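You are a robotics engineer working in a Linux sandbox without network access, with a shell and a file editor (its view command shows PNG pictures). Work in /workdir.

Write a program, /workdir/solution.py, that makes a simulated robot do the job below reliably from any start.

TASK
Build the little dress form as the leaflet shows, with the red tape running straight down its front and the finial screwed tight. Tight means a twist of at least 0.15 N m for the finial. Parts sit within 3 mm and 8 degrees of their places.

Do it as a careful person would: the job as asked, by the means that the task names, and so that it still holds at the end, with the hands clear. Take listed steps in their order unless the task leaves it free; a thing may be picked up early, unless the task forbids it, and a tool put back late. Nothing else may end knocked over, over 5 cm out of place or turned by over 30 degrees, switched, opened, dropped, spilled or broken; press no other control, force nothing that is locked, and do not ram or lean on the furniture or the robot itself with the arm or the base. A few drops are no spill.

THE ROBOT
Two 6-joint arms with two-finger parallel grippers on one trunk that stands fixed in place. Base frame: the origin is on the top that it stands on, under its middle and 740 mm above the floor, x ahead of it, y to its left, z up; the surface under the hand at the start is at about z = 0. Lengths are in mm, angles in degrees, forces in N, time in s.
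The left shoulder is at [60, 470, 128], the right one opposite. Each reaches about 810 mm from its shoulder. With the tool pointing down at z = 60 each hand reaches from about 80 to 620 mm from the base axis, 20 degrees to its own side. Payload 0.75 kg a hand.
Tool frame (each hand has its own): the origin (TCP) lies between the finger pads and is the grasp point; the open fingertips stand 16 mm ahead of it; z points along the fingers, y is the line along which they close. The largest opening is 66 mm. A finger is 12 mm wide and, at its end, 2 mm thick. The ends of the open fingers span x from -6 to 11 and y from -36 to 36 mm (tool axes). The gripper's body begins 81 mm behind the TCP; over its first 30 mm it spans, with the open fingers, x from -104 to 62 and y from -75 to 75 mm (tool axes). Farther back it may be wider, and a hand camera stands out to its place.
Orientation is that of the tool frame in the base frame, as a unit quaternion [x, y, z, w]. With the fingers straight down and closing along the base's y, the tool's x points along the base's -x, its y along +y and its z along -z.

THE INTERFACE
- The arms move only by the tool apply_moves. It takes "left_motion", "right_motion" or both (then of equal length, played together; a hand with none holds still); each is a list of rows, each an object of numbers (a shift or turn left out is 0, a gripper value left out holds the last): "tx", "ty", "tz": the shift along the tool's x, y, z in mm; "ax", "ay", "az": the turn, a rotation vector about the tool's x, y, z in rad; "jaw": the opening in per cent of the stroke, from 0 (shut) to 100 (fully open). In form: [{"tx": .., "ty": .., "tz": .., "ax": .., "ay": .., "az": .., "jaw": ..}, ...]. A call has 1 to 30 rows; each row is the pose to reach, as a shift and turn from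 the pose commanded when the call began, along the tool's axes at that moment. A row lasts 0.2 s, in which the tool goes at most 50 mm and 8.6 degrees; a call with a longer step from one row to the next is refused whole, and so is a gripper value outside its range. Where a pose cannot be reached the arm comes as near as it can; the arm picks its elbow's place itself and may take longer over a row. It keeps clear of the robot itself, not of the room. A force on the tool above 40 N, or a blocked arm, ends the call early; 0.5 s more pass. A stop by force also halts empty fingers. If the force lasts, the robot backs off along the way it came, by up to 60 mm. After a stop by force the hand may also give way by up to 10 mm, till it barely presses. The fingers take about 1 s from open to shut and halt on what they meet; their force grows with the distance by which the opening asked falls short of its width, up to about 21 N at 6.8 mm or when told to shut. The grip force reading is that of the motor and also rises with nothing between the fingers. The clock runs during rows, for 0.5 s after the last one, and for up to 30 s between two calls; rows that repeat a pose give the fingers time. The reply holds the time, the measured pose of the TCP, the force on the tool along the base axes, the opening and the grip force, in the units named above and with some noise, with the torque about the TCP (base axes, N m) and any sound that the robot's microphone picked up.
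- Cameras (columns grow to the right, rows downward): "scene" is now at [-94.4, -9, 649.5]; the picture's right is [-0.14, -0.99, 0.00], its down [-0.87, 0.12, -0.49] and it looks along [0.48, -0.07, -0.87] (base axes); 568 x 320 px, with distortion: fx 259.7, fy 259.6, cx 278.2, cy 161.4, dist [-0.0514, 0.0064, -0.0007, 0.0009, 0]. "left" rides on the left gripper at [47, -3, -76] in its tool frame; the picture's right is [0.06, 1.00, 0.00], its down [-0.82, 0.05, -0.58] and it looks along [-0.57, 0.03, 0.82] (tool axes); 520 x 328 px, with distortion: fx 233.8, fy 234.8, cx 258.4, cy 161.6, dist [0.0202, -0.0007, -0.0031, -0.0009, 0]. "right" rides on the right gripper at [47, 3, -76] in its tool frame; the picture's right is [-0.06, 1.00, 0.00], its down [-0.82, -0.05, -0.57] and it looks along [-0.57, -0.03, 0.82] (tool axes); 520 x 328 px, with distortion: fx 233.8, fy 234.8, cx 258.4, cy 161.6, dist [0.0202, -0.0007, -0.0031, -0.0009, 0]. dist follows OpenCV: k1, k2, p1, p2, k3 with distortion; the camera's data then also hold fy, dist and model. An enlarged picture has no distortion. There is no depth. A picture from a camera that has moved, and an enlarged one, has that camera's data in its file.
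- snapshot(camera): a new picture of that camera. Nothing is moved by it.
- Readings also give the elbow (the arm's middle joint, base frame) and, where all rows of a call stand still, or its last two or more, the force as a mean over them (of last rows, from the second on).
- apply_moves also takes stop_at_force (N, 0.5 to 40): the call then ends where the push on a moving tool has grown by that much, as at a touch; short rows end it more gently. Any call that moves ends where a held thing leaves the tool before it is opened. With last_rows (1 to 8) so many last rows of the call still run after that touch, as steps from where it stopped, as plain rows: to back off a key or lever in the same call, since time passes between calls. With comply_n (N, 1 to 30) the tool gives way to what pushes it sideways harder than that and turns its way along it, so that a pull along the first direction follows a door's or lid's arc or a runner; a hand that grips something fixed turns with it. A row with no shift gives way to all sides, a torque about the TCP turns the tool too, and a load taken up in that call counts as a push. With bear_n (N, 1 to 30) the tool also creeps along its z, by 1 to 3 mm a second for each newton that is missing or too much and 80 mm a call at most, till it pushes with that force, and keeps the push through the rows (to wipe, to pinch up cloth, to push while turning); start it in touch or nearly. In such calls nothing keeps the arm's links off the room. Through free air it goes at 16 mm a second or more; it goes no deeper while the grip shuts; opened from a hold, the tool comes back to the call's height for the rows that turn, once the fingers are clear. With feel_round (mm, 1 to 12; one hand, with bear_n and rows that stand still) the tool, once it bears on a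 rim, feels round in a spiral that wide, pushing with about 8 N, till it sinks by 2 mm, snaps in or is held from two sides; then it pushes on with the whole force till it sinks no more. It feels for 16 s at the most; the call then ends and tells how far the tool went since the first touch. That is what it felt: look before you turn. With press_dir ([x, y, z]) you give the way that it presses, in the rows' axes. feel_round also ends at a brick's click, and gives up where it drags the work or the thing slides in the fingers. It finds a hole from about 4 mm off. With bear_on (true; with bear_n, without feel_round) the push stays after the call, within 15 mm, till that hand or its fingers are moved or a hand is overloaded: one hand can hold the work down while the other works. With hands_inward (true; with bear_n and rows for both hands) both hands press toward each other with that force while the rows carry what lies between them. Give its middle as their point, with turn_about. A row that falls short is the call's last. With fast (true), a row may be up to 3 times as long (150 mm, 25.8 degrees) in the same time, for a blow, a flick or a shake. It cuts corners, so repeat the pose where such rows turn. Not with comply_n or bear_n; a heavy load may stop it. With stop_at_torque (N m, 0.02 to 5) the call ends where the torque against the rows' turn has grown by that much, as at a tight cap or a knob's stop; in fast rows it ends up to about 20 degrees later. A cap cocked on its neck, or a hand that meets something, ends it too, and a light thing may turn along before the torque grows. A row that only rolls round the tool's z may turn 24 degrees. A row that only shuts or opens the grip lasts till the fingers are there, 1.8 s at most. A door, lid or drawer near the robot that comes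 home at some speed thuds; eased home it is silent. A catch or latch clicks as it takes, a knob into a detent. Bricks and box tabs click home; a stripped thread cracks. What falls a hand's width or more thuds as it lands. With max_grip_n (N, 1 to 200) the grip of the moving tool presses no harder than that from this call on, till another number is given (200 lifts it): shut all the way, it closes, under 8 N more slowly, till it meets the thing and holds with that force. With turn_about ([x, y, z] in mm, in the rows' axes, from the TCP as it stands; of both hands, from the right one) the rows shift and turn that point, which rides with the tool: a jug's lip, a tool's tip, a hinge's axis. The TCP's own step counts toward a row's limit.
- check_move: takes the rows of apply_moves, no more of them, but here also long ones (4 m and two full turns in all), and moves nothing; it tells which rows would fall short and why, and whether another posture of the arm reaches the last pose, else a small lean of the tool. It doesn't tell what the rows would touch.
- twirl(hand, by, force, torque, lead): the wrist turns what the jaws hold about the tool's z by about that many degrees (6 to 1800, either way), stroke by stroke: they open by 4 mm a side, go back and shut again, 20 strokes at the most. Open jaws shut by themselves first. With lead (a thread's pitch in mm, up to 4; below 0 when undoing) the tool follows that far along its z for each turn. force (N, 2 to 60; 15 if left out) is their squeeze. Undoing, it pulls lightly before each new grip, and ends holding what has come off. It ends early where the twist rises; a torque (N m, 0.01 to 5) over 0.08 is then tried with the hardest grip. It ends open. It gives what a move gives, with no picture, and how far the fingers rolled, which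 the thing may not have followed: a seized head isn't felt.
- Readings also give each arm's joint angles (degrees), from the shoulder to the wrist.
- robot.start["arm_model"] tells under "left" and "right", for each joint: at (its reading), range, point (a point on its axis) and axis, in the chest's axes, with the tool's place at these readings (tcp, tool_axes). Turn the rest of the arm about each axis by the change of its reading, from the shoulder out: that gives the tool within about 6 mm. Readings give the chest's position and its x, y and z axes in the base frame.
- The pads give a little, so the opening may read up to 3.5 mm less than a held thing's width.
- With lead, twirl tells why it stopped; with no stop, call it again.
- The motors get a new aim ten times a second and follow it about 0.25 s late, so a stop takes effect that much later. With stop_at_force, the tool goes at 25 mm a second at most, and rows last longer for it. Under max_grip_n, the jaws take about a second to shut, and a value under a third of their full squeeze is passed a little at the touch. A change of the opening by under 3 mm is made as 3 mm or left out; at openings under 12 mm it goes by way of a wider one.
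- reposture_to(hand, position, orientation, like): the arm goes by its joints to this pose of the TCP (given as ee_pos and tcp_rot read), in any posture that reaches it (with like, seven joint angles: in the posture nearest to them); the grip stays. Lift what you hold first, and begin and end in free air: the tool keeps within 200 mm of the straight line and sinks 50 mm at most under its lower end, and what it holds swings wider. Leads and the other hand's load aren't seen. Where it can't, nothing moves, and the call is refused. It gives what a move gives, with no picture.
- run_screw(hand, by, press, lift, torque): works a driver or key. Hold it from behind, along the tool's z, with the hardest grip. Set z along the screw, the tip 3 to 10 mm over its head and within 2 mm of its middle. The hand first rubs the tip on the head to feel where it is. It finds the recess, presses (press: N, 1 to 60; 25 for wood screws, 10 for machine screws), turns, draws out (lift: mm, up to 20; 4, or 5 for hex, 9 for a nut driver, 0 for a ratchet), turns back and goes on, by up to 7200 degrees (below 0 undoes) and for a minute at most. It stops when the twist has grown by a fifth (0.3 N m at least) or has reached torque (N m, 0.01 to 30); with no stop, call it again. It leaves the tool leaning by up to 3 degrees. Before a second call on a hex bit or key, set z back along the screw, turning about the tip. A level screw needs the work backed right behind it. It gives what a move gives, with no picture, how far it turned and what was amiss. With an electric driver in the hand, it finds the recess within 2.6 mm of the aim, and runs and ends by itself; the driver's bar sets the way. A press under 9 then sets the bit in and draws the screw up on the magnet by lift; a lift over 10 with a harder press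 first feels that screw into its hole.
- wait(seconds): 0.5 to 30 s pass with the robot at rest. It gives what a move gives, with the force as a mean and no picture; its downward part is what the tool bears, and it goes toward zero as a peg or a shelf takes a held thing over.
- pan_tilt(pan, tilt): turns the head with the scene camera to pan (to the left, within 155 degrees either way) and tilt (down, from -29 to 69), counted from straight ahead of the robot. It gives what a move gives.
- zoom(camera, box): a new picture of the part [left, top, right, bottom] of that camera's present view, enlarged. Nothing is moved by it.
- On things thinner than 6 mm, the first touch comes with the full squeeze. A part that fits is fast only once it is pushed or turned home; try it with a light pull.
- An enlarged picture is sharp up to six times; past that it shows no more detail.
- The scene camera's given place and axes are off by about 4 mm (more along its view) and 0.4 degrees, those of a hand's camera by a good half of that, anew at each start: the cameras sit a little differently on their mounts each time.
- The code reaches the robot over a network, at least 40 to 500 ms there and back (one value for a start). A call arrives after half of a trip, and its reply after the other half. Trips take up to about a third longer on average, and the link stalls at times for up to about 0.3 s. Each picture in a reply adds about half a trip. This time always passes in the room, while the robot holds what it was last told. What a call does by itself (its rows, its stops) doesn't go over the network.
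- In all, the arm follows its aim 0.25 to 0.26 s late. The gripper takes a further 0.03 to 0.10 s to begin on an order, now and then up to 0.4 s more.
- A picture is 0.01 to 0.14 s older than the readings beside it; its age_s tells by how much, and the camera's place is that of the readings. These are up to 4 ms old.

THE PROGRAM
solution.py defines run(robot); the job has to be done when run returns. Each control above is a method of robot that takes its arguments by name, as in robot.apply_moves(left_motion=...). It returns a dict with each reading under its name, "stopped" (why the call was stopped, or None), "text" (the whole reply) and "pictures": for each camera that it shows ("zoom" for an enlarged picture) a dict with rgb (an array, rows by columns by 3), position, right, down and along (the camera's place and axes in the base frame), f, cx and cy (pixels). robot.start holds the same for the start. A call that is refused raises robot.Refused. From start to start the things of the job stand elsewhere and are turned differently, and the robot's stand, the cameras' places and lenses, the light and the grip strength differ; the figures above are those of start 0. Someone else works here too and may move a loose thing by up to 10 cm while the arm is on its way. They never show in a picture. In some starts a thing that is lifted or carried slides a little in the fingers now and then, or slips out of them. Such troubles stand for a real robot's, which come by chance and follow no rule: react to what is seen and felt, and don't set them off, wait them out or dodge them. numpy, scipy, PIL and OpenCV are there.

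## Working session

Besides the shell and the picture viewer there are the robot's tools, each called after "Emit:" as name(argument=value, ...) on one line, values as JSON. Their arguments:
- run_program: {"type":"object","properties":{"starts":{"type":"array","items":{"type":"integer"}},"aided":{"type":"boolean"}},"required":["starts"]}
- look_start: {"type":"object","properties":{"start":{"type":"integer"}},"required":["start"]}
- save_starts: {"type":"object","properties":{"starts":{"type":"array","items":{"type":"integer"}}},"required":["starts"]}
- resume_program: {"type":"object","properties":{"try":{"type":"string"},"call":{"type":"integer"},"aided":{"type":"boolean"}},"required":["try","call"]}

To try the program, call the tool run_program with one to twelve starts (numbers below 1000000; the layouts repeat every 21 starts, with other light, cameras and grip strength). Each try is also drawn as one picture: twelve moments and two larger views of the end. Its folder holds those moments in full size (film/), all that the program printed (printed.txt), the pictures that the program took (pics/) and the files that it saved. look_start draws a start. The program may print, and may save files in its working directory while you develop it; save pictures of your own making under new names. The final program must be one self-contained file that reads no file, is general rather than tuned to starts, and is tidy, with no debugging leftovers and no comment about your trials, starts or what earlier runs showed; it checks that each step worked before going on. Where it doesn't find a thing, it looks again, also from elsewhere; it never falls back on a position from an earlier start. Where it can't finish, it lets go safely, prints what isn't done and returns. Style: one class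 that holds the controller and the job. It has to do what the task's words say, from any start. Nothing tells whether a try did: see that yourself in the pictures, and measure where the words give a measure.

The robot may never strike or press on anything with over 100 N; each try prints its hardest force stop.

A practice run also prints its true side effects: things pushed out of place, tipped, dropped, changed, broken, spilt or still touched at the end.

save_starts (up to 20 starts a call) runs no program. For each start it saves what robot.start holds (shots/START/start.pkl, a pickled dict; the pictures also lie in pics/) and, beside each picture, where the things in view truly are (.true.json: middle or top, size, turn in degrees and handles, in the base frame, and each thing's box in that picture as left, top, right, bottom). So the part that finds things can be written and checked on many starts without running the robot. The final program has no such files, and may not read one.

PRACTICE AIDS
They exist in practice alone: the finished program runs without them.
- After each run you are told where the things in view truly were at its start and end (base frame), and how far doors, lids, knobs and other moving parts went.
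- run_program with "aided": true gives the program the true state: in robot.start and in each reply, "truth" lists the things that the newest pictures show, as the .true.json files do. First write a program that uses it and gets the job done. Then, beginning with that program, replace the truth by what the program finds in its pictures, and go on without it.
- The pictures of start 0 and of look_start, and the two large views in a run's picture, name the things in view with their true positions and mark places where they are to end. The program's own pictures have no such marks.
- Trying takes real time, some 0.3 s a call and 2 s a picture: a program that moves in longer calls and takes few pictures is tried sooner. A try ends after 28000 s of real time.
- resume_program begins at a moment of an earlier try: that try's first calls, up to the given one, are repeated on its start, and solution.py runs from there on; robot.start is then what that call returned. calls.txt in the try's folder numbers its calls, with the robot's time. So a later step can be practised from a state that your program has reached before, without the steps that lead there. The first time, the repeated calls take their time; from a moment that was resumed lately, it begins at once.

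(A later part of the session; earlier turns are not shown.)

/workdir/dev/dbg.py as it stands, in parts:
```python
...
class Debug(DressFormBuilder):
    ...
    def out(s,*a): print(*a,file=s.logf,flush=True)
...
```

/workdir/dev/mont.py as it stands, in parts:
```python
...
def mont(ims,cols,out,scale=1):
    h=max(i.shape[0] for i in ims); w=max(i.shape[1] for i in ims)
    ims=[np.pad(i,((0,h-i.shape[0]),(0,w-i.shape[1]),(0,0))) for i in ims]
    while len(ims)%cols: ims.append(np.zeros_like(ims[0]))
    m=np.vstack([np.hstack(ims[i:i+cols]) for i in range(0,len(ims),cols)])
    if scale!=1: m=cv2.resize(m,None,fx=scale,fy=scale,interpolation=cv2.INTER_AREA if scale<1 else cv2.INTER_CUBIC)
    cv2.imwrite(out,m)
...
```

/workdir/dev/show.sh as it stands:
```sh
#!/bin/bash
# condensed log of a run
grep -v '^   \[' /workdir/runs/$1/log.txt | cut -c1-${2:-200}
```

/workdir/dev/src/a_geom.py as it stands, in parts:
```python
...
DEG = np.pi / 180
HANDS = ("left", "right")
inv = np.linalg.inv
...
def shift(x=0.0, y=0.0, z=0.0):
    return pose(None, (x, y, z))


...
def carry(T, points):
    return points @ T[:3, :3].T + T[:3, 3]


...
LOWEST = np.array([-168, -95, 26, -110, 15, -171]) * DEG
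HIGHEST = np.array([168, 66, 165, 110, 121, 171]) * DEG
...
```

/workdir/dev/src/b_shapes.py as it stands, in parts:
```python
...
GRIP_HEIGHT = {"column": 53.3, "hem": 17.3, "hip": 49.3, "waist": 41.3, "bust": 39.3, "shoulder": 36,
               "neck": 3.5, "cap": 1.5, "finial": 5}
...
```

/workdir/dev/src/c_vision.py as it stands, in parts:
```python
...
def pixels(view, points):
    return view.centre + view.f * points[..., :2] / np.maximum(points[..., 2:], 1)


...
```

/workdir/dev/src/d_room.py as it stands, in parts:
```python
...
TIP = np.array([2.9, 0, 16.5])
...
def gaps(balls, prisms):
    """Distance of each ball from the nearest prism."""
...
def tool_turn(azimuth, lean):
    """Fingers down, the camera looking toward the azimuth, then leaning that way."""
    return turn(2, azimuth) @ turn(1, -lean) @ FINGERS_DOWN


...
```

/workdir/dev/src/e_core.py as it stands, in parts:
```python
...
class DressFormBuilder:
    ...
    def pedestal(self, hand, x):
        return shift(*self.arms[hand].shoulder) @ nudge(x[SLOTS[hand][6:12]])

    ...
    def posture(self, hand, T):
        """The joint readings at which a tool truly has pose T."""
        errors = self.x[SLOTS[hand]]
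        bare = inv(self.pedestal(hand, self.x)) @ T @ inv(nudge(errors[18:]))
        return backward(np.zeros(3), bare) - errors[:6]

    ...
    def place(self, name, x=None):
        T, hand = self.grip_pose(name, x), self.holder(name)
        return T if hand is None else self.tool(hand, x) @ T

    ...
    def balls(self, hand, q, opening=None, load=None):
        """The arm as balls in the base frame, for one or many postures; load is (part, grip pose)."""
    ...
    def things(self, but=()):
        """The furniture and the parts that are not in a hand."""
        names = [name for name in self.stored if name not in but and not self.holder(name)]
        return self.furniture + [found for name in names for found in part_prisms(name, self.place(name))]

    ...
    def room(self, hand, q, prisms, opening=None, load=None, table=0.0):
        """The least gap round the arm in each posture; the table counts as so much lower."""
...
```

Emit:
run_program(starts=[1,2,6,11,12,16,19,9], aided=true)

```text
start 1: the program ran to its end; ended at 1005 s after 640 calls; force stops 0; side effects: none; picture: runs/045_start1/film.png
truly, at the start (base frame, mm): turned column middle [182.0, 210.0, 32.0], turned -21.0 degrees; hem plate middle [35.0, -219.0, 14.0], turned 106.0 degrees; hip section middle [225.0, 82.0, 30.0], turned -119.0 degrees; waist section middle [237.0, -184.0, 26.0], turned 31.0 degrees; bust section middle [325.0, 22.0, 25.0], turned -62.0 degrees; shoulder section middle [348.0, -120.0, 33.0], turned -96.0 degrees; neck piece middle [94.0, 116.0, 9.0], turned -83.0 degrees; neck cap middle [-13.0, 198.0, 5.0], turned 22.0 degrees; finial middle [149.0, 371.0, 15.0], turned 159.0 degrees; leaflet middle [498.0, 239.0, 133.0],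 turned -93.0 degrees
truly, at the end (base frame, mm): turned column middle [180.0, -50.0, 54.0], turned 92.0 degrees; hem plate middle [180.0, -50.0, 88.0], turned 95.0 degrees; hip section middle [182.0, -50.0, 120.0], turned -88.0 degrees; waist section middle [180.0, -50.0, 164.0], turned -90.0 degrees; bust section middle [177.0, -49.0, 202.0], turned -91.0 degrees; shoulder section middle [179.0, -49.0, 249.0], turned -91.0 degrees; neck piece middle [181.0, -49.0, 256.0], turned -46.0 degrees; neck cap middle [180.0, -49.0, 269.0], turned -41.0 degrees; finial middle [180.0, -49.0, 288.0], turned 76.0 degrees; leaflet middle [498.0, 239.0, 133.0], turned -93.0 degrees
The dress form is built, its finial tightened with 0.24 N m.

start 2: the program ran to its end; ended at 1315 s after 763 calls; force stops 0; side effects: none; picture: runs/045_start2/film.png
truly, at the start (base frame, mm): turned column middle [131.0, 84.0, 32.0], turned -172.0 degrees; hem plate middle [193.0, -191.0, 14.0], turned 122.0 degrees; hip section middle [168.0, 299.0, 30.0], turned 58.0 degrees; waist section middle [362.0, -61.0, 26.0], turned 127.0 degrees; bust section middle [10.0, 237.0, 25.0], turned 158.0 degrees; shoulder section middle [16.0, -328.0, 33.0], turned 36.0 degrees; neck piece middle [349.0, -156.0, 9.0], turned 115.0 degrees; neck cap middle [213.0, 61.0, 5.0], turned 27.0 degrees; finial middle [283.0, 254.0, 15.0], turned 39.0 degrees; leaflet middle [473.0, 241.0, 133.0], turned -91.0 degrees
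truly, at the end (base frame, mm): turned column middle [180.0, -50.0, 54.0], turned -88.0 degrees; hem plate middle [180.0, -50.0, 88.0], turned -85.0 degrees; hip section middle [182.0, -50.0, 120.0], turned -87.0 degrees; waist section middle [181.0, -50.0, 164.0], turned -89.0 degrees; bust section middle [177.0, -49.0, 202.0], turned -91.0 degrees; shoulder section middle [179.0, -50.0, 249.0], turned -89.0 degrees; neck piece middle [180.0, -49.0, 256.0], turned -159.0 degrees; neck cap middle [180.0, -49.0, 269.0], turned 115.0 degrees; finial middle [180.0, -50.0, 288.0], turned -54.0 degrees; leaflet middle [473.0, 241.0, 133.0], turned -91.0 degrees
The dress form is built, its finial tightened with 0.21 N m.

start 6: the program ran to its end; ended at 974 s after 625 calls; force stops 0; side effects: none; picture: runs/045_start6/film.png
truly, at the start (base frame, mm): turned column middle [216.0, 154.0, 32.0], turned -31.0 degrees; hem plate middle [155.0, -291.0, 14.0], turned 20.0 degrees; hip section middle [16.0, 128.0, 30.0], turned -165.0 degrees; waist section middle [197.0, -104.0, 26.0], turned 168.0 degrees; bust section middle [164.0, 247.0, 25.0], turned -137.0 degrees; shoulder section middle [28.0, -135.0, 33.0], turned 139.0 degrees; neck piece middle [32.0, -281.0, 9.0], turned -79.0 degrees; neck cap middle [244.0, 473.0, 5.0], turned 110.0 degrees; finial middle [53.0, 248.0, 15.0], turned -106.0 degrees; leaflet middle [435.0, 204.0, 133.0], turned -90.0 degrees; iron foot middle [180.0, 50.0, 17.0], turned -90.0 degrees
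truly, at the end (base frame, mm): turned column middle [180.0, 50.0, 54.0], turned 92.0 degrees; hem plate middle [180.0, 50.0, 88.0], turned 93.0 degrees; hip section middle [182.0, 50.0, 120.0], turned -89.0 degrees; waist section middle [181.0, 50.0, 164.0], turned -91.0 degrees; bust section middle [177.0, 50.0, 202.0], turned -93.0 degrees; shoulder section middle [179.0, 50.0, 249.0], turned -91.0 degrees; neck piece middle [180.0, 49.0, 256.0], turned 56.0 degrees; neck cap middle [180.0, 50.0, 269.0], turned 66.0 degrees; finial middle [180.0, 50.0, 288.0], turned 6.0 degrees; leaflet middle [435.0, 204.0, 133.0], turned -90.0 degrees
The dress form is built, its finial tightened with 0.24 N m.

start 11: the program ran to its end; ended at 549 s after 410 calls; force stops 0; side effects: none; picture: runs/045_start11/film.png
truly, at the start (base frame, mm): turned column middle [278.0, -23.0, 32.0], turned -168.0 degrees; hem plate middle [188.0, -204.0, 14.0], turned -120.0 degrees; hip section middle [19.0, 303.0, 30.0], turned 2.0 degrees; waist section middle [213.0, -89.0, 26.0], turned 175.0 degrees; bust section middle [365.0, 94.0, 25.0], turned -61.0 degrees; shoulder section middle [370.0, -90.0, 33.0], turned 28.0 degrees; neck piece middle [88.0, -235.0, 9.0], turned -133.0 degrees; neck cap middle [112.0, 354.0, 5.0], turned 48.0 degrees; finial middle [309.0, 379.0, 15.0], turned 21.0 degrees; leaflet middle [443.0, 417.0, 133.0], turned -90.0 degrees; iron foot middle [180.0, 100.0, 17.0], turned -90.0 degrees
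truly, at the end (base frame, mm): turned column middle [180.0, 100.0, 54.0], turned -90.0 degrees; hem plate middle [181.0, 99.0, 88.0], turned -89.0 degrees; hip section middle [183.0, 99.0, 120.0], turned -89.0 degrees; waist section middle [181.0, 99.0, 164.0], turned -90.0 degrees; bust section middle [178.0, 100.0, 202.0], turned -90.0 degrees; shoulder section middle [180.0, 100.0, 249.0], turned -90.0 degrees; neck piece middle [181.0, 100.0, 256.0], turned 16.0 degrees; neck cap middle [112.0, 354.0, 5.0], turned 48.0 degrees; finial middle [309.0, 379.0, 15.0], turned 21.0 degrees; leaflet middle [443.0, 417.0, 133.0], turned -90.0 degrees
Gave up (no hand can take the cap). Not done: not built in: cap, finial.

start 12: the program ran to its end; ended at 1205 s after 661 calls; force stops 0; side effects: none; picture: runs/045_start12/film.png
truly, at the start (base frame, mm): turned column middle [137.0, 330.0, 32.0], turned -140.0 degrees; hem plate middle [174.0, -370.0, 14.0], turned -1.0 degrees; hip section middle [134.0, 186.0, 30.0], turned -16.0 degrees; waist section middle [65.0, -285.0, 26.0], turned -147.0 degrees; bust section middle [202.0, 96.0, 25.0], turned 162.0 degrees; shoulder section middle [236.0, -223.0, 33.0], turned -134.0 degrees; neck piece middle [66.0, -128.0, 9.0], turned 13.0 degrees; neck cap middle [10.0, 113.0, 5.0], turned -137.0 degrees; finial middle [43.0, 290.0, 15.0], turned -40.0 degrees; leaflet middle [489.0, 156.0, 133.0], turned -89.0 degrees
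truly, at the end (base frame, mm): turned column middle [180.0, -50.0, 54.0], turned 92.0 degrees; hem plate middle [180.0, -50.0, 88.0], turned 93.0 degrees; hip section middle [182.0, -50.0, 120.0], turned -89.0 degrees; waist section middle [180.0, -50.0, 164.0], turned -92.0 degrees; bust section middle [177.0, -50.0, 202.0], turned -92.0 degrees; shoulder section middle [179.0, -50.0, 249.0], turned -90.0 degrees; neck piece middle [179.0, -51.0, 256.0], turned -164.0 degrees; neck cap middle [180.0, -50.0, 269.0], turned -40.0 degrees; finial middle [180.0, -50.0, 288.0], turned 149.0 degrees; leaflet middle [489.0, 156.0, 133.0], turned -89.0 degrees
The dress form is built, its finial tightened with 0.23 N m.

start 16: the program ran to its end; ended at 1028 s after 631 calls; force stops 0; side effects: none; picture: runs/045_start16/film.png
truly, at the start (base frame, mm): turned column middle [47.0, 266.0, 32.0], turned 131.0 degrees; hem plate middle [19.0, -139.0, 14.0], turned -144.0 degrees; hip section middle [238.0, 79.0, 30.0], turned -91.0 degrees; waist section middle [46.0, -243.0, 26.0], turned 94.0 degrees; bust section middle [206.0, 274.0, 25.0], turned -9.0 degrees; shoulder section middle [194.0, -130.0, 33.0], turned -145.0 degrees; neck piece middle [111.0, 5.0, 9.0], turned 148.0 degrees; neck cap middle [-73.0, 194.0, 5.0], turned -123.0 degrees; finial middle [126.0, 307.0, 15.0], turned -73.0 degrees; leaflet middle [446.0, 280.0, 133.0], turned -86.0 degrees; iron foot middle [130.0, 100.0, 17.0], turned -90.0 degrees
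truly, at the end (base frame, mm): turned column middle [130.0, 100.0, 54.0], turned 92.0 degrees; hem plate middle [130.0, 100.0, 88.0], turned -87.0 degrees; hip section middle [132.0, 100.0, 120.0], turned -90.0 degrees; waist section middle [130.0, 100.0, 164.0], turned -92.0 degrees; bust section middle [127.0, 99.0, 202.0], turned -92.0 degrees; shoulder section middle [129.0, 99.0, 249.0], turned -90.0 degrees; neck piece middle [130.0, 98.0, 256.0], turned 129.0 degrees; neck cap middle [130.0, 99.0, 269.0], turned 47.0 degrees; finial middle [130.0, 99.0, 288.0], turned -109.0 degrees; leaflet middle [446.0, 280.0, 133.0], turned -86.0 degrees
The dress form is built, its finial tightened with 0.20 N m.

start 19: the program ran to its end; ended at 494 s after 446 calls; force stops 0; side effects: none; picture: runs/045_start19/film.png
truly, at the start (base frame, mm): turned column middle [64.0, -281.0, 32.0], turned 46.0 degrees; hem plate middle [190.0, 237.0, 14.0], turned -26.0 degrees; hip section middle [37.0, -160.0, 30.0], turned 82.0 degrees; waist section middle [-152.0, 216.0, 26.0], turned 168.0 degrees; bust section middle [115.0, -88.0, 25.0], turned 95.0 degrees; shoulder section middle [204.0, 418.0, 33.0], turned 157.0 degrees; neck piece middle [232.0, 321.0, 9.0], turned -111.0 degrees; neck cap middle [310.0, -76.0, 5.0], turned 65.0 degrees; finial middle [184.0, -369.0, 15.0], turned 75.0 degrees
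truly, at the end (base frame, mm): turned column middle [120.0, 50.0, 54.0], turned 90.0 degrees; hem plate middle [180.0, 184.0, 29.0], turned -44.0 degrees; hip section middle [37.0, -160.0, 30.0], turned 82.0 degrees; waist section middle [-152.0, 216.0, 26.0], turned 168.0 degrees; bust section middle [115.0, -88.0, 25.0], turned 95.0 degrees; shoulder section middle [204.0, 418.0, 33.0], turned 157.0 degrees; neck piece middle [232.0, 321.0, 9.0], turned -111.0 degrees; neck cap middle [310.0, -76.0, 5.0], turned 65.0 degrees; finial middle [184.0, -369.0, 15.0], turned 75.0 degrees
Gave up (no hand can take the hem). Not done: not built in: hem, hip, waist, bust, shoulder, neck, cap, finial.

start 9: the program ran to its end; ended at 1057 s after 606 calls; force stops 0; side effects: none; picture: runs/045_start9/film.png
truly, at the start (base frame, mm): turned column middle [153.0, 180.0, 32.0], turned -2.0 degrees; hem plate middle [276.0, -291.0, 14.0], turned 13.0 degrees; hip section middle [289.0, 180.0, 30.0], turned -124.0 degrees; waist section middle [304.0, -158.0, 26.0], turned 139.0 degrees; bust section middle [214.0, 337.0, 25.0], turned 169.0 degrees; shoulder section middle [423.0, -202.0, 33.0], turned 179.0 degrees; neck piece middle [207.0, -75.0, 9.0], turned 125.0 degrees; neck cap middle [64.0, 130.0, 5.0], turned 91.0 degrees; finial middle [27.0, 252.0, 15.0], turned 150.0 degrees; iron foot middle [180.0, 50.0, 17.0], turned -90.0 degrees; leaflet middle [460.0, 217.0, 133.0], turned -88.0 degrees
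truly, at the end (base frame, mm): turned column middle [180.0, 50.0, 54.0], turned 92.0 degrees; hem plate middle [180.0, 50.0, 88.0], turned -85.0 degrees; hip section middle [182.0, 50.0, 120.0], turned -87.0 degrees; waist section middle [181.0, 50.0, 164.0], turned -90.0 degrees; bust section middle [178.0, 50.0, 202.0], turned -89.0 degrees; shoulder section middle [180.0, 50.0, 249.0], turned -91.0 degrees; neck piece middle [181.0, 50.0, 256.0], turned 33.0 degrees; neck cap middle [180.0, 50.0, 269.0], turned 180.0 degrees; finial middle [180.0, 50.0, 288.0], turned 1.0 degrees; leaflet middle [460.0, 217.0, 133.0], turned -88.0 degrees
The dress form is built, its finial tightened with 0.23 N m.
```

```bash
cd /workdir/dev; ./show.sh 045_start11 170 | tail -32; echo; ./show.sh 045_start19 170 | grep -v identify | head -70
```

```text
[138] grip hip left 1.8 66 10 q [-116.  -24.  146.    8.   60. -121.]
[154] held [-0.4  0.8 -0.3  0.6  0.2  1.2] 11.0
[174] dip hip 0 True [ 1.6  1.1 -0.5 -0.2  0.2  0.1] [1.6, -1.3, 13.6]
[180] set True [ 0.2  0.8  0.  -0.   0.   0.2] [177.  104.6 119.6 -89.    0.2] ([183.0, 99.0, 120.0], -89.0, 0)
[180] grip waist left 1.2 66 10 q [-79.  48.  46.   8.  80. 105.]
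[195] held [-0.6 -0.2  1.9 -0.4  0.  -0.8] 11.0
[215] dip waist 0 True [-1.2  0.2 -0.7 -0.3 -0.9 -0.3] [2.0, -6.8, 7.0]
[221] set True [-0.2  0.1 -0.   0.1 -0.   0.2] [175.5 104.7 163.6 -89.    0. ] ([181.0, 99.0, 164.0], -90.0, 0)
[221] grip bust left 0.2 66 0 q [-51.  30.  80.  -2.  68.  10.]
[237] held [ 1.5 -0.6  1.5 -1.  -1.3 -0.3] 11.0
[257] dip bust 0 True [-0.8 -1.2 -0.3  0.1 -0.7 -1. ] [1.4, -6.2, 6.2]
[263] set True [-0.2  0.  -0.   0.  -0.1 -0.6] [172.6 105.1 202.6 -89.6   0.2] ([178.0, 100.0, 203.0], -90.0, 0)
[263] grip shoulder left 2.7 66 20 q [ -59.   48.   50.   -9.   61. -159.]
[272] tape shoulder seen 
[281] held [-0.6 -2.3 -0.2 -1.  -0.4  0.6] 4.6
[296] dip shoulder 0 False [ 0.  -0.2  7.9  0.1 -0.8 -0.2] [4.8, -9.2, 8.4]
[308] dip shoulder 1 False [ 1.5  0.4  8.2 -0.2  0.6  0.2] [0.8, -4.5, 11.9]
[324] dip shoulder 2 True [-0.5 -1.7 -0.1  0.1 -1.  -0.2] [3.6, -8.7, 9.8]
[330] set True [ 0.1 -0.5 -0.   0.1  0.1 -0.2] [174.1 105.1 249.1 -90.    0.2] ([179.0, 100.0, 249.0], -90.0, 0)
[330] grip neck right 6.9 66 30 q [ 96.  14. 122. -15.  72. -21.]
[346] held [-0.3  0.1  2.2  0.5 -0.3  0.1] 24.7
[374] dip neck 0 True [-0.2  0.9 -0.   0.3  1.  -0. ] [2.7, 12.5, 8.7]
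[380] set True [-0.   0.3 -0.  -0.   0.  -0. ] [175.6 105.2 256.1 150.5   0.1] ([181.0, 100.0, 256.0], 16.0, 0)
[380] SETBACK no hand can take the cap ['step', 'advance', 'advance', 'choose_grip']
[386] SETBACK no hand can take the cap ['step', 'advance', 'advance', 'choose_grip']
[390] SETBACK no hand can take the cap ['step', 'advance', 'advance', 'choose_grip']
[394] SETBACK no hand can take the cap ['step', 'advance', 'advance', 'choose_grip']
[398] SETBACK no hand can take the cap ['step', 'advance', 'advance', 'choose_grip']
[402] SETBACK no hand can take the cap ['step', 'advance', 'advance', 'choose_grip']
[406] SETBACK no hand can take the cap ['step', 'advance', 'advance', 'choose_grip']
[410] END ['not built in: cap, finial'] [] False ('-90.0 -90.0 -89.0 -89.0 -90.0 -90.0 -90.0', [180.0, 100.0, 249.0], ([309.0, 379.0, 15.0], 21.0, 0))
[410] time 529

[10] adopt neck [234.3 314.4   9.    0.    0. ] ([232.0, 321.0, 9.0], -111.0, 0)
[11] tape bust inferred 
[11] adopt bust [112.3 -92.9  24.5  94.5   0. ] ([115.0, -88.0, 25.0], 95.0, 0)
[12] adopt column [  61.2 -283.7   31.5   46.2    0.1] ([64.0, -281.0, 32.0], 46.0, 0)
[13] tape waist inferred 
[13] adopt waist [-153.   213.4   25.5  167.5    0.1] ([-152.0, 216.0, 26.0], 168.0, 0)
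[14] adopt finial [ 181.  -375.2   14.5   -0.     0. ] ([184.0, -369.0, 15.0], 75.0, 0)
[15] adopt cap [310.4 -81.6   4.5  -0.1   0. ] ([310.0, -76.0, 5.0], 65.0, 0)
[16] tape hip inferred 
[16] adopt hip [  36.1 -162.6   29.5   81.4    0.1] ([37.0, -160.0, 30.0], 82.0, 0)
[17] tape shoulder inferred 
[17] adopt shoulder [204.5 413.9  33.  157.    0.1] ([204.0, 418.0, 33.0], 157.0, 0)
[18] adopt hem [187.6 232.8   6.  155.9 177.4] ([190.0, 237.0, 14.0], -26.0, 0)
[25] adopt foot [117.8  46.9  16.5  90.3   0.1] (None, None, None)
[33] tape hip seen 
[33] tape bust seen 
[58] grip column right 0.6 66 0 q [ 87. -24. 145.   4.  58.  44.]
[72] held [-0.1 -0.1 -0.2  0.   0.2  0.1] 10.9
[92] dip column 0 True [-1.1  0.2 -1.5 -0.6 -0.6  0.1] [1.1, 3.5, 5.6]
[98] set True [-0.4 -0.1 -0.  -0.2  0.1  0. ] [118.4  45.6  53.7  90.3   0.2] ([120.0, 50.0, 54.0], 90.0, 0)
[98] grip hem left 15.3 66 150 q [-51.  17. 117. -11.  76. -18.]
[114] held [ 0.8  1.2 -0.  -0.3 -0.3 -0.3] 56.8
[114] PUT hem True
[130] put False ([130.0, 172.0, 14.0], -171.0, 180)
[133] seek v49 hem:0.15/1.0 hem:0.15/1.0 hem:0.15/0.8 hem:0.14/0.8
[143] seek v58 hem:0.14/0.9 hem:0.14/0.9 hem:0.14/0.9 hem:0.14/0.9
[151] seek v65 hem:0.17/1.0 hem:0.17/1.0 hem:0.17/1.0 hem:0.16/1.0
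[157] adopt hem [ 130.3  166.8   16.8 -165.9  172.2] ([130.0, 172.0, 14.0], -171.0, 180)
[157] grip hem left 12.1 66 120 q [-105.   22.  121.   50.   78. -150.]
[174] held [ 0.2  1.4 -1.   0.3  0.2 -0.1] 56.8
[174] PUT hem True
[188] put False ([194.0, 155.0, 14.0], 175.0, 0)
[191] seek v78 hem:0.16/0.8 hem:0.16/1.0 hem:0.15/0.8 hem:0.15/0.7
[201] seek v87 hem:0.14/0.9 hem:0.13/0.9 hem:0.13/0.9 hem:0.13/1.0
[211] seek v96 hem:0.17/0.9 hem:0.17/1.0 hem:0.17/1.0 hem:0.16/1.0
[221] seek v105 hem:0.12/0.8 hem:0.10/0.8 hem:0.09/0.6 hem:0.09/0.6
[231] seek v114 hem:0.17/0.8 hem:0.08/0.8 hem:0.07/0.4 hem:0.07/0.8
[247] seek v128 hem:0.13/0.5 hem:0.09/1.0 hem:0.09/0.3 hem:0.08/0.8
[249] adopt hem [197.9 148.6   2.8  -5.7 177.4] ([194.0, 155.0, 14.0], 175.0, 0)
[249] grip hem left 12.3 66 120 q [-46.  39.  93. -33.  98. 153.]
[263] held [-0.4  1.2 -1.   0.3 -1.5  0.7] 56.6
[263] PUT hem True
[278] put False ([186.0, 196.0, 14.0], -33.0, 180)
[281] seek v137 hem:0.16/0.8 hem:0.15/1.0 hem:0.15/0.7 hem:0.15/1.0
[291] seek v146 hem:0.16/1.0 hem:0.15/0.9 hem:0.15/0.9 hem:0.14/0.9
[301] seek v155 hem:0.15/1.0 hem:0.15/1.0 hem:0.15/1.0 hem:0.15/1.0
[311] seek v164 hem:0.12/0.8 hem:0.12/0.8 hem:0.10/1.0 hem:0.10/0.7
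[321] seek v173 hem:0.16/0.8 hem:0.08/0.4 hem:0.07/0.5 hem:0.07/0.6
[337] seek v187 hem:0.09/0.7 hem:0.08/0.8 hem:0.08/1.0 hem:0.07/0.8
[340] adopt hem [190.6 191.3  11.9 -33.6 178.7] ([186.0, 196.0, 14.0], -33.0, 180)
[340] grip hem left 12.2 66 130 q [ -92.    2.  154.  102.   45. -148.]
[355] held [-1.1 -1.3 -1.3 -0.3  0.8  1. ] 56.8
[355] PUT hem True
[369] put False ([176.0, 188.0, 31.0], -44.0, 90)
[372] seek v197 hem:0.15/1.0 hem:0.15/0.8 hem:0.15/0.9 hem:0.15/0.8
[374] adopt hem [183.9 182.9  22.1 -44.3  89.8] ([180.0, 184.0, 29.0], -44.0, 90)
[374] SETBACK no hand can take the hem ['step', 'advance', 'advance', 'choose_grip']
[386] SETBACK no hand can take the hem ['step', 'advance', 'advance', 'choose_grip']
[396] SETBACK no hand can take the hem ['step', 'advance', 'advance', 'choose_grip']
[406] SETBACK no hand can take the hem ['step', 'advance', 'advance', 'choose_grip']
[416] SETBACK no hand can take the hem ['step', 'advance', 'advance', 'choose_grip']
[426] SETBACK no hand can take the hem ['step', 'advance', 'advance', 'choose_grip']
[436] SETBACK no hand can take the hem ['step', 'advance', 'advance', 'choose_grip']
[446] END ['not built in: hem, hip, waist, bust, shoulder, neck, cap, finial'] [] False ('90.0 90.0 -44.0 82.0 168.0 95.0 157.0', [204.0, 418.0, 33.0], ([184.0, -369.0, 1
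[446] time 561
```

View /workdir/runs/045_start19/film.png

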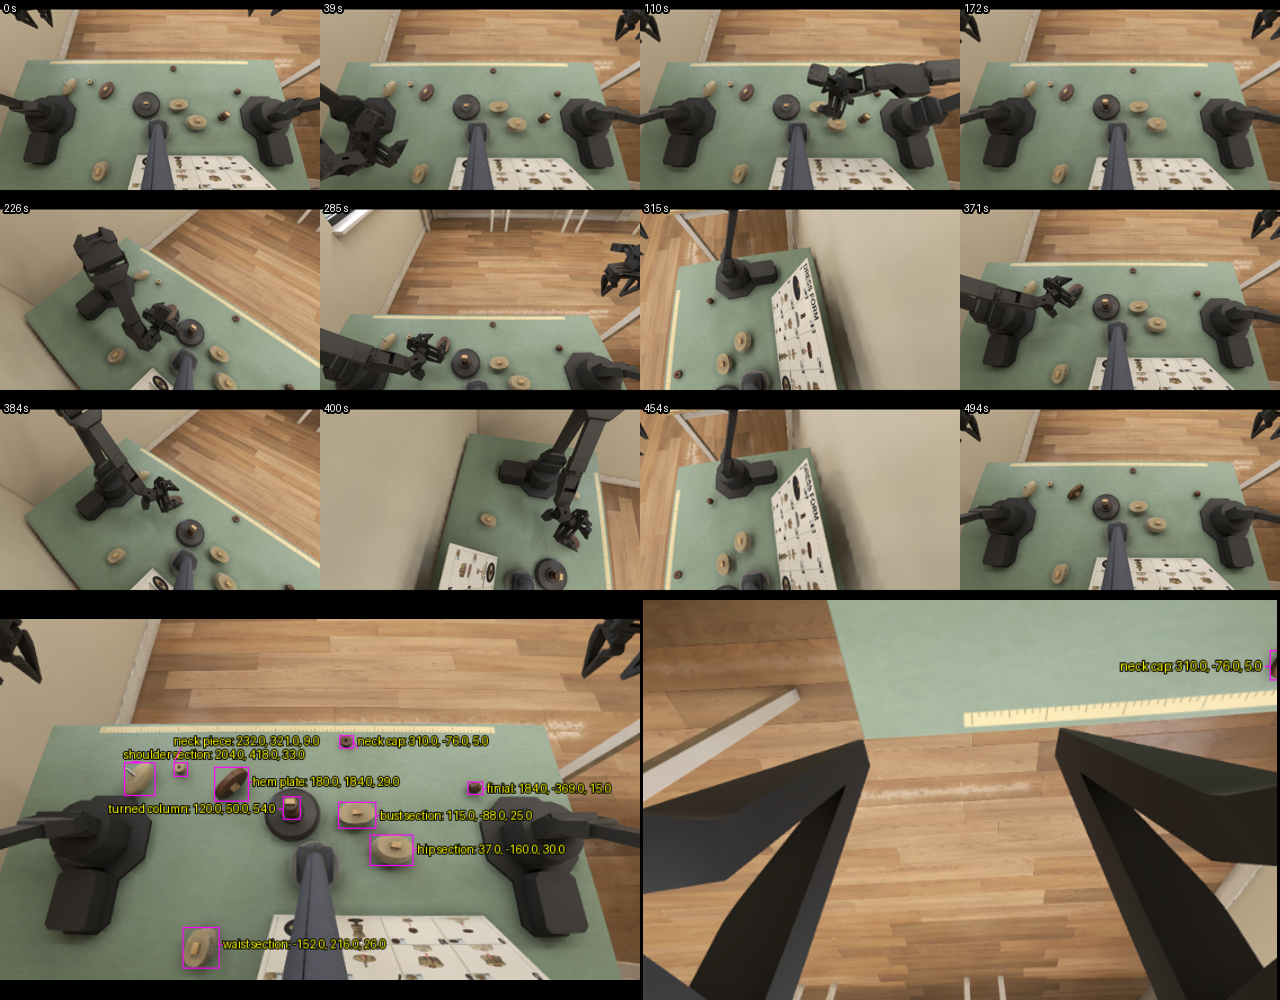

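```bash
cd /workdir/dev; cat lib.py; echo ----; cat smoke.py; echo ----; cat state.py; echo ---; cat r1.py | head -50; ls ../shots | tr '\n' ' '
```

```text
import glob,pickle,time,sys,os
exec(''.join(open(f).read() for f in sorted(glob.glob('/workdir/dev/src/[a-y]_*.py')))+open('/workdir/dev/dbg.py').read())
def tpose(truth,name):
    t=truth.get(TRUE_NAME[name])
    return t and shift(t['centre'][0],t['centre'][1],0)@turn(2,t.get('yaw',-90)*DEG)@shift(0,OY.get(name,0),0)
----
"""stand-in for the robot (play model, still pictures): catches plain errors"""
import pickle,sys,os,json,glob,numpy as np,cv2,runpy
from scipy.spatial.transform import Rotation as Rot
st=int(sys.argv[1]); S=pickle.load(open(f'/workdir/shots/{st}/start.pkl','rb'))
G=runpy.run_path('/workdir/solution.py'); globals().update({k:G[k] for k in 'forward backward nudge between droop play pose quaternion_matrix DEG norm ROW_KEYS'.split()})
tr=[]
for f in glob.glob(f'/workdir/shots/{st}/pics/*.true.json'): tr+=json.load(open(f)).get('things',[])
S['truth']=tr; rng=np.random.default_rng(st)
class R:
    start=S; Refused=KeyError
    def __init__(s):
        s.r=dict(S); s.sh={}; s.q={}; s.c={}; s.aim={}
        for h in('left','right'):
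            s.sh[h]=np.add(S['chest position'],S['arm_model'][h]['point'][1]); s.q[h]=backward(s.sh[h],pose(quaternion_matrix(S[h+'_tcp_rot']),S[h+'_ee_pos']))
            s.c[h]=forward(s.sh[h],s.q[h]-droop(s.q[h])); s.aim[h]=s.c[h].copy()
    def apply_moves(s,**k):
        for h in('left','right'):
            c0=s.c[h]
            for w in k.get(h+'_motion',[]):
                c=c0@nudge(np.array([w.get(x,0) for x in ROW_KEYS])); d=between(s.c[h],c); assert norm(d[:3])<50 and norm(d[3:])<8.6*DEG,d; s.c[h]=c
                n=c@nudge(rng.normal(0,[.3]*3+[.13*DEG]*3)); d=between(s.aim[h],n)
                if norm(d[:3])>.8: s.aim[h][:3,3]=n[:3,3]
                if norm(d[3:])>.5*DEG: s.aim[h]=n
                a=backward(s.sh[h],s.aim[h])
                for _ in range(2): q=s.q[h]; g=droop(a); s.q[h]=np.clip(q,a+g-play(a),a+g+play(a))
                T=forward(s.sh[h],s.q[h]); s.r[h+'_ee_pos']=T[:3,3].round(1); s.r[h+'_tcp_rot']=Rot.from_matrix(T[:3,:3]).as_quat().round(3)
        return dict(s.r)
    def pan_tilt(s,**k): return dict(s.r)
    def check_move(s,**k): return {'text':''}
    def wait(s,**k): return dict(s.r)
    def snapshot(s,camera): return {'pictures':{camera:S['pictures'][camera]}}
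    def zoom(s,camera,box): return {'pictures':{'zoom':S['pictures'][camera]}}
d=f'/workdir/runs/sim_start{st}'; os.makedirs(d,exist_ok=True); os.chdir(d)
G['run'](R())
----
"""state.py RUN CALL -> st.py holding that saved state"""
import pickle,sys
S=pickle.load(open(f'/workdir/runs/{sys.argv[1]}/states.pkl','rb'))
if len(sys.argv)<3: print(list(S))
else: open('/workdir/dev/st.py','w').write('STATE=%r\n'%S[int(sys.argv[2])])
---
from base import *
s=pickle.load(open('../shots/1/start.pkl','rb'))
K={h:Kin(s['arm_model'][h],np.array(s['chest position']),s['chest axes']) for h in ('left','right')}
k=K['right']
for y in (-100,-50,0,50,100):
  out=[]
  for tilt in (0,5,10,15,20,30,45):
    az=np.degrees(np.arctan2(y+470,120)); q=np.array([az,10,0,0,0,0.]); q=np.array([az,20,80,0,80,0.]); zz=None
    for z in range(20,450,2):
        q2=k.ik(T_of(tool_R(az,tilt),[180,y,z]),q)
        if q2 is None or (q2<k.rng[:,0]).any() or (q2>k.rng[:,1]).any(): break
        q=q2; zz=z
    out.append((tilt,zz,int(q[2]),int(q[4])))
  print(y,out)
for i in range(20):
    s=pickle.load(open(f'../shots/{i}/start.pkl','rb')); p=s['pictures']
    d=type('D',(),{})(); d.robot=type('R',(),{'start':s})
    print(i,p['scene']['f'],p['left']['f'],p['right']['f'],p['left']['rgb'].shape,cam_in_tool(d,'left')[:3,3],cam_in_tool(d,'right')[:3,3],cam_in_tool(d,'right')[:3,2], s['arm_model']['left']['point'][1])
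0 1 10 11 12 13 14 15 16 17 18 19 2 3 4 5 6 7 8 9 
```

View /workdir/runs/045_start11/film.png

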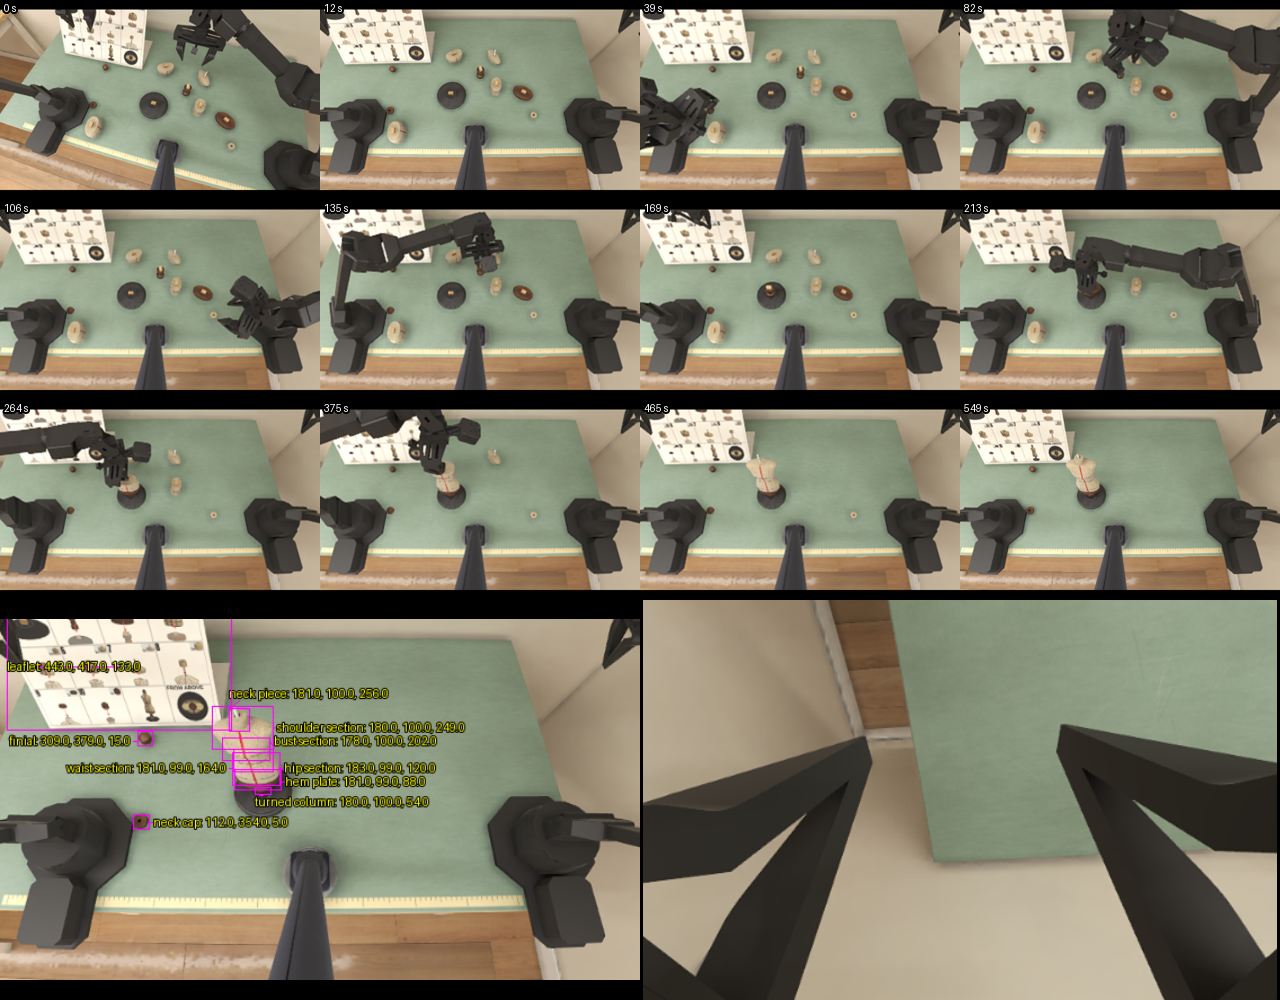

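```bash
cd /workdir/dev; cat > p1.py <<'E'
from lib import *
def load(run,call=None):
    S=pickle.load(open(f'/workdir/runs/{run}/states.pkl','rb')); call=call or max(S)
    s=DressFormBuilder.__new__(DressFormBuilder); s.__dict__.update(pickle.loads(S[call])); return s
if __name__=='__main__':
    s=load('045_start11',380); name='cap'; T=s.place(name); print(T[:3,3],s.arms['left'].shoulder,s.pedestal('left',s.x)[:3,3],s.x[:6]/DEG)
    pr=s.things(but=(name,)); res=[]
    for az in range(0,360,15):
      for lean in range(-40,41,10):
        tool=shift(*T[:3,3])@shift(z=GRIP_HEIGHT[name] + 4.7 * abs(np.sin(lean * DEG)))@ tool_turn(az * DEG, lean * DEG) @ shift(*-TIP)
        poses = tool, tool @ shift(z=-25), tool @ shift(z=-60), shift(z=25) @ tool
        for hand in HANDS:
            run=np.array([s.posture(hand,P) for P in poses])
            lim=min((run-LOWEST).min(),(HIGHEST-run).min())/DEG
            if lim>-3:
                b=s.balls(hand,run,46); g=gaps(b,pr)
                res.append((lim,hand,az,lean,(run[[0,2]]/DEG).round().tolist(),s.room(hand,run,pr,46,table=15).round(),g.min(1).round(),g.argmin(1)))
    for r in sorted(res,key=lambda r:-min(r[0]*2,r[5].min()))[:14]: print(round(r[0],1),*r[1:])
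E
python3 p1.py
```

```text
[105.31 358.71  -0.03] [ 60.  470.1 128. ] [ 61.5  473.04 128.13] [-0.16  0.48  0.44  1.32  1.82 -0.92]
26.4 left 285 -40 [[-72.0, 7.0, 139.0, 0.0, 72.0, 3.0], [-72.0, 5.0, 128.0, -0.0, 84.0, 3.0]] [-8.  8. -5. -6.] [-8.  8. -5. -6.] [24 24  9 24]
26.3 left 300 -40 [[-64.0, 7.0, 139.0, -5.0, 72.0, -1.0], [-63.0, 5.0, 128.0, -4.0, 84.0, -1.0]] [-8.  8. 12. -6.] [-8.  8. 12. -6.] [19 19  9 19]
21.0 left 285 -30 [[-72.0, -2.0, 144.0, -0.0, 65.0, 4.0], [-72.0, -6.0, 134.0, -0.0, 79.0, 4.0]] [-9.  4. 23. -6.] [-9.  4. 23. -6.] [24 24 17 24]
20.9 left 300 -30 [[-64.0, -2.0, 144.0, -4.0, 65.0, -2.0], [-64.0, -6.0, 135.0, -4.0, 79.0, -2.0]] [-9.  3. 32. -6.] [-9.  3. 32. -6.] [19 19 19 19]
15.4 left 285 -20 [[-71.0, -11.0, 150.0, -0.0, 58.0, 4.0], [-71.0, -17.0, 141.0, -1.0, 73.0, 4.0]] [-10.  -1.  29.  -7.] [-10.  -1.  29.  -7.] [24 24 24 24]
15.4 left 300 -20 [[-65.0, -11.0, 150.0, -4.0, 58.0, -3.0], [-65.0, -17.0, 141.0, -4.0, 73.0, -3.0]] [-10.  -1.  29.  -7.] [-10.  -1.  29.  -7.] [19 19 19 19]
9.6 left 285 -10 [[-70.0, -20.0, 155.0, -1.0, 52.0, 5.0], [-70.0, -28.0, 147.0, -1.0, 69.0, 5.0]] [-12.  -6.  19.  -7.] [-12.  -6.  19.  -7.] [26 24 26 24]
9.6 left 300 -10 [[-66.0, -20.0, 155.0, -3.0, 52.0, -4.0], [-66.0, -28.0, 147.0, -3.0, 69.0, -4.0]] [-12.  -6.  18.  -7.] [-12.  -6.  18.  -7.] [21 19 21 19]
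-1.8 left 90 40 [[-80.0, 5.0, 140.0, 5.0, 72.0, -173.0], [-81.0, 3.0, 130.0, 4.0, 84.0, -172.0]] [-14.   2.  22.  -6.] [-14.   2.  22.  -6.] [19 19  9 19]
25.5 left 270 -40 [[-80.0, 6.0, 139.0, 5.0, 71.0, 7.0], [-81.0, 4.0, 129.0, 4.0, 84.0, 8.0]] [-14.   2.  19.  -6.] [-14.   2.  19.  -6.] [24 24  9 24]
2.6 left 90 20 [[-76.0, -13.0, 151.0, 3.0, 59.0, -168.0], [-77.0, -19.0, 142.0, 2.0, 74.0, -168.0]] [-15.  -7.  25.  -7.] [-15.  -7.  25.  -7.] [20 19 19 19]
-0.1 left 90 30 [[-78.0, -4.0, 145.0, 4.0, 65.0, -171.0], [-80.0, -8.0, 136.0, 3.0, 79.0, -171.0]] [-15.  -2.  28.  -6.] [-15.  -2.  28.  -6.] [19 19 19 19]
0.9 left 135 20 [[-60.0, -13.0, 151.0, -8.0, 59.0, 170.0], [-58.0, -19.0, 142.0, -7.0, 74.0, 170.0]] [-15.  -8.  24.  -7.] [-15.  -8.  24.  -7.] [25 24 24 24]
-2.0 left 135 30 [[-58.0, -4.0, 146.0, -9.0, 65.0, 173.0], [-56.0, -8.0, 136.0, -7.0, 79.0, 172.0]] [-15.  -3.  27.  -6.] [-15.  -3.  27.  -6.] [24 24 24 24]
```

```bash
cd /workdir/dev; grep -n 'cap' ../runs/045_start11/log.txt | head -20 | cut -c1-200; cat mont.py
```

```text
10:[11] identify v4 [305. 382.] finial:0.75/1.0 neck:0.28/1.0 cap:0.26/1.0
19:[14] identify v7 [ 185. -194.] hem:0.97/1.0 shoulder:0.19/1.0 shoulder:0.13/1.0 cap:0.13/1.0
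22:[15] identify v8 [  87. -225.] neck:0.91/1.0 cap:0.21/1.0
24:[16] identify v9 [ -51. -211.] hip:0.12/-0.9 hip:0.11/-0.9 shoulder:0.10/-0.8 cap:0.10/-0.3
33:   [19] v 12 scene  cap:0.98/91/1
34:[19] adopt cap [102.5 358.6   4.5  -0.1   0. ] ([112.0, 354.0, 5.0], 48.0, 0)
35:[19] identify v12 [107. 355.] cap:0.92/1.0 cap:0.41/0.4 cap:0.39/0.4
44:   [26] v 17 left cal foot:0.97/70/2 shoulder:0.82/18/4 hip:0.97/50/3 bust:1.00/35/3 column:0.99/28/7 cap:1.00/50/2
46:   [31] v 19 left cal hip:0.81/30/2 cap:1.00/40/1
48:   [36] v 21 left cal foot:0.87/171/2 hip:0.95/46/4 waist:0.89/29/10 cap:1.00/32/2
53:   [45] v 25 right cal foot:0.78/181/4 hip:0.86/51/7 bust:0.70/86/5 cap:1.00/25/2 finial:0.97/22/2
163:[380] SETBACK no hand can take the cap ['step', 'advance', 'advance', 'choose_grip']
166:   [385] v 106 scene recover cap:0.86/87/1
168:[386] SETBACK no hand can take the cap ['step', 'advance', 'advance', 'choose_grip']
171:   [389] v 110 scene recover cap:0.86/90/1
173:[390] SETBACK no hand can take the cap ['step', 'advance', 'advance', 'choose_grip']
176:   [393] v 114 scene recover cap:0.87/89/1
178:[394] SETBACK no hand can take the cap ['step', 'advance', 'advance', 'choose_grip']
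181:   [397] v 118 scene recover cap:0.86/87/0
183:[398] SETBACK no hand can take the cap ['step', 'advance', 'advance', 'choose_grip']
import cv2,numpy as np,sys,glob
def mont(ims,cols,out,scale=1):
    h=max(i.shape[0] for i in ims); w=max(i.shape[1] for i in ims)
    ims=[np.pad(i,((0,h-i.shape[0]),(0,w-i.shape[1]),(0,0))) for i in ims]
    while len(ims)%cols: ims.append(np.zeros_like(ims[0]))
    m=np.vstack([np.hstack(ims[i:i+cols]) for i in range(0,len(ims),cols)])
    if scale!=1: m=cv2.resize(m,None,fx=scale,fy=scale,interpolation=cv2.INTER_AREA if scale<1 else cv2.INTER_CUBIC)
    cv2.imwrite(out,m)
if __name__=='__main__':
    mont([cv2.imread(f) for f in sys.argv[3:]],int(sys.argv[1]),'/workdir/pics/t.png',float(sys.argv[2]))
```

```bash
cd /workdir/dev; R=../runs/045_start11; python3 mont.py 2 0.6 $R/v012.jpg $R/v019.jpg $R/v021.jpg $R/v017.jpg
```

```text
(no output)
```

View /workdir/pics/t.png

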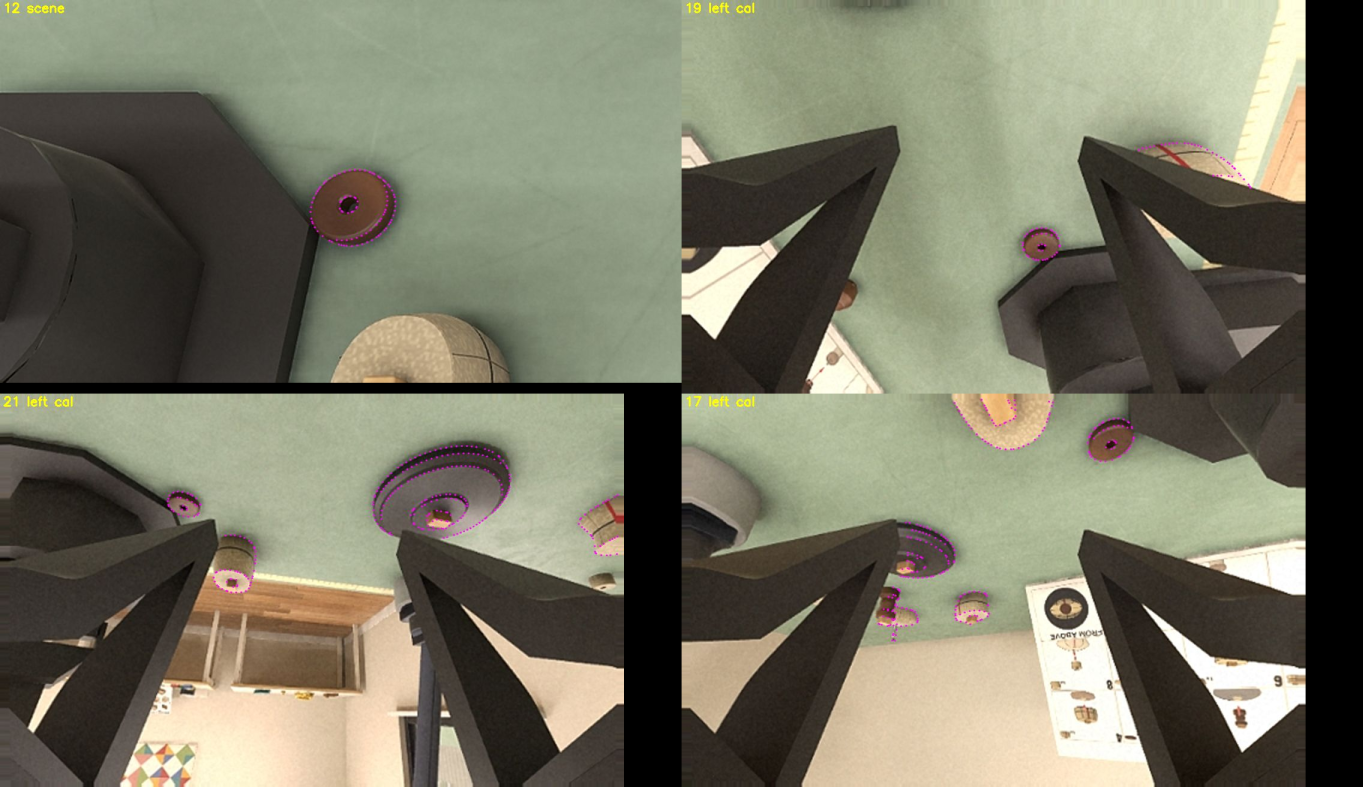

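```bash
cd /workdir/dev; cat > p2.py <<'E'
from lib import *
from mont import mont
V=pickle.load(open('../runs/045_start11/views.pkl','rb')); out=[]
for n in (12,19,21,17):
    v=V[n]; im=cv2.imdecode(v.jpg,1)[:,:,::-1]; im=cv2.resize((255*(im/255.)**0.6).astype(np.uint8),None,fx=2,fy=2,interpolation=cv2.INTER_CUBIC)
    f=[f for f in v.fits if f.name=='cap'][-1]; cam=v.cam0.copy()
    cam[:3,3]+=np.array([112,354,0])-(cam@f.pose)[:3,3]
    def poly(r,z,k,col):
        a=(np.arange(k)+.5)*2*np.pi/k; P=carry(inv(cam),np.c_[60+r*np.cos(a),470+r*np.sin(a),z+0*a])
        if P[:,2].min()>5: cv2.polylines(im,[((pixels(v,P)+.5)*2).astype(np.int32)],True,col,1,cv2.LINE_AA)
    poly(110,0,8,(0,255,0)); poly(110,10,8,(0,255,255)); poly(73,10,8,(255,0,255)); poly(70,75,32,(0,0,255))
    out.append(im)
mont(out,2,'../pics/t.png',0.6)
E
python3 p2.py
```

```text
(no output)
```

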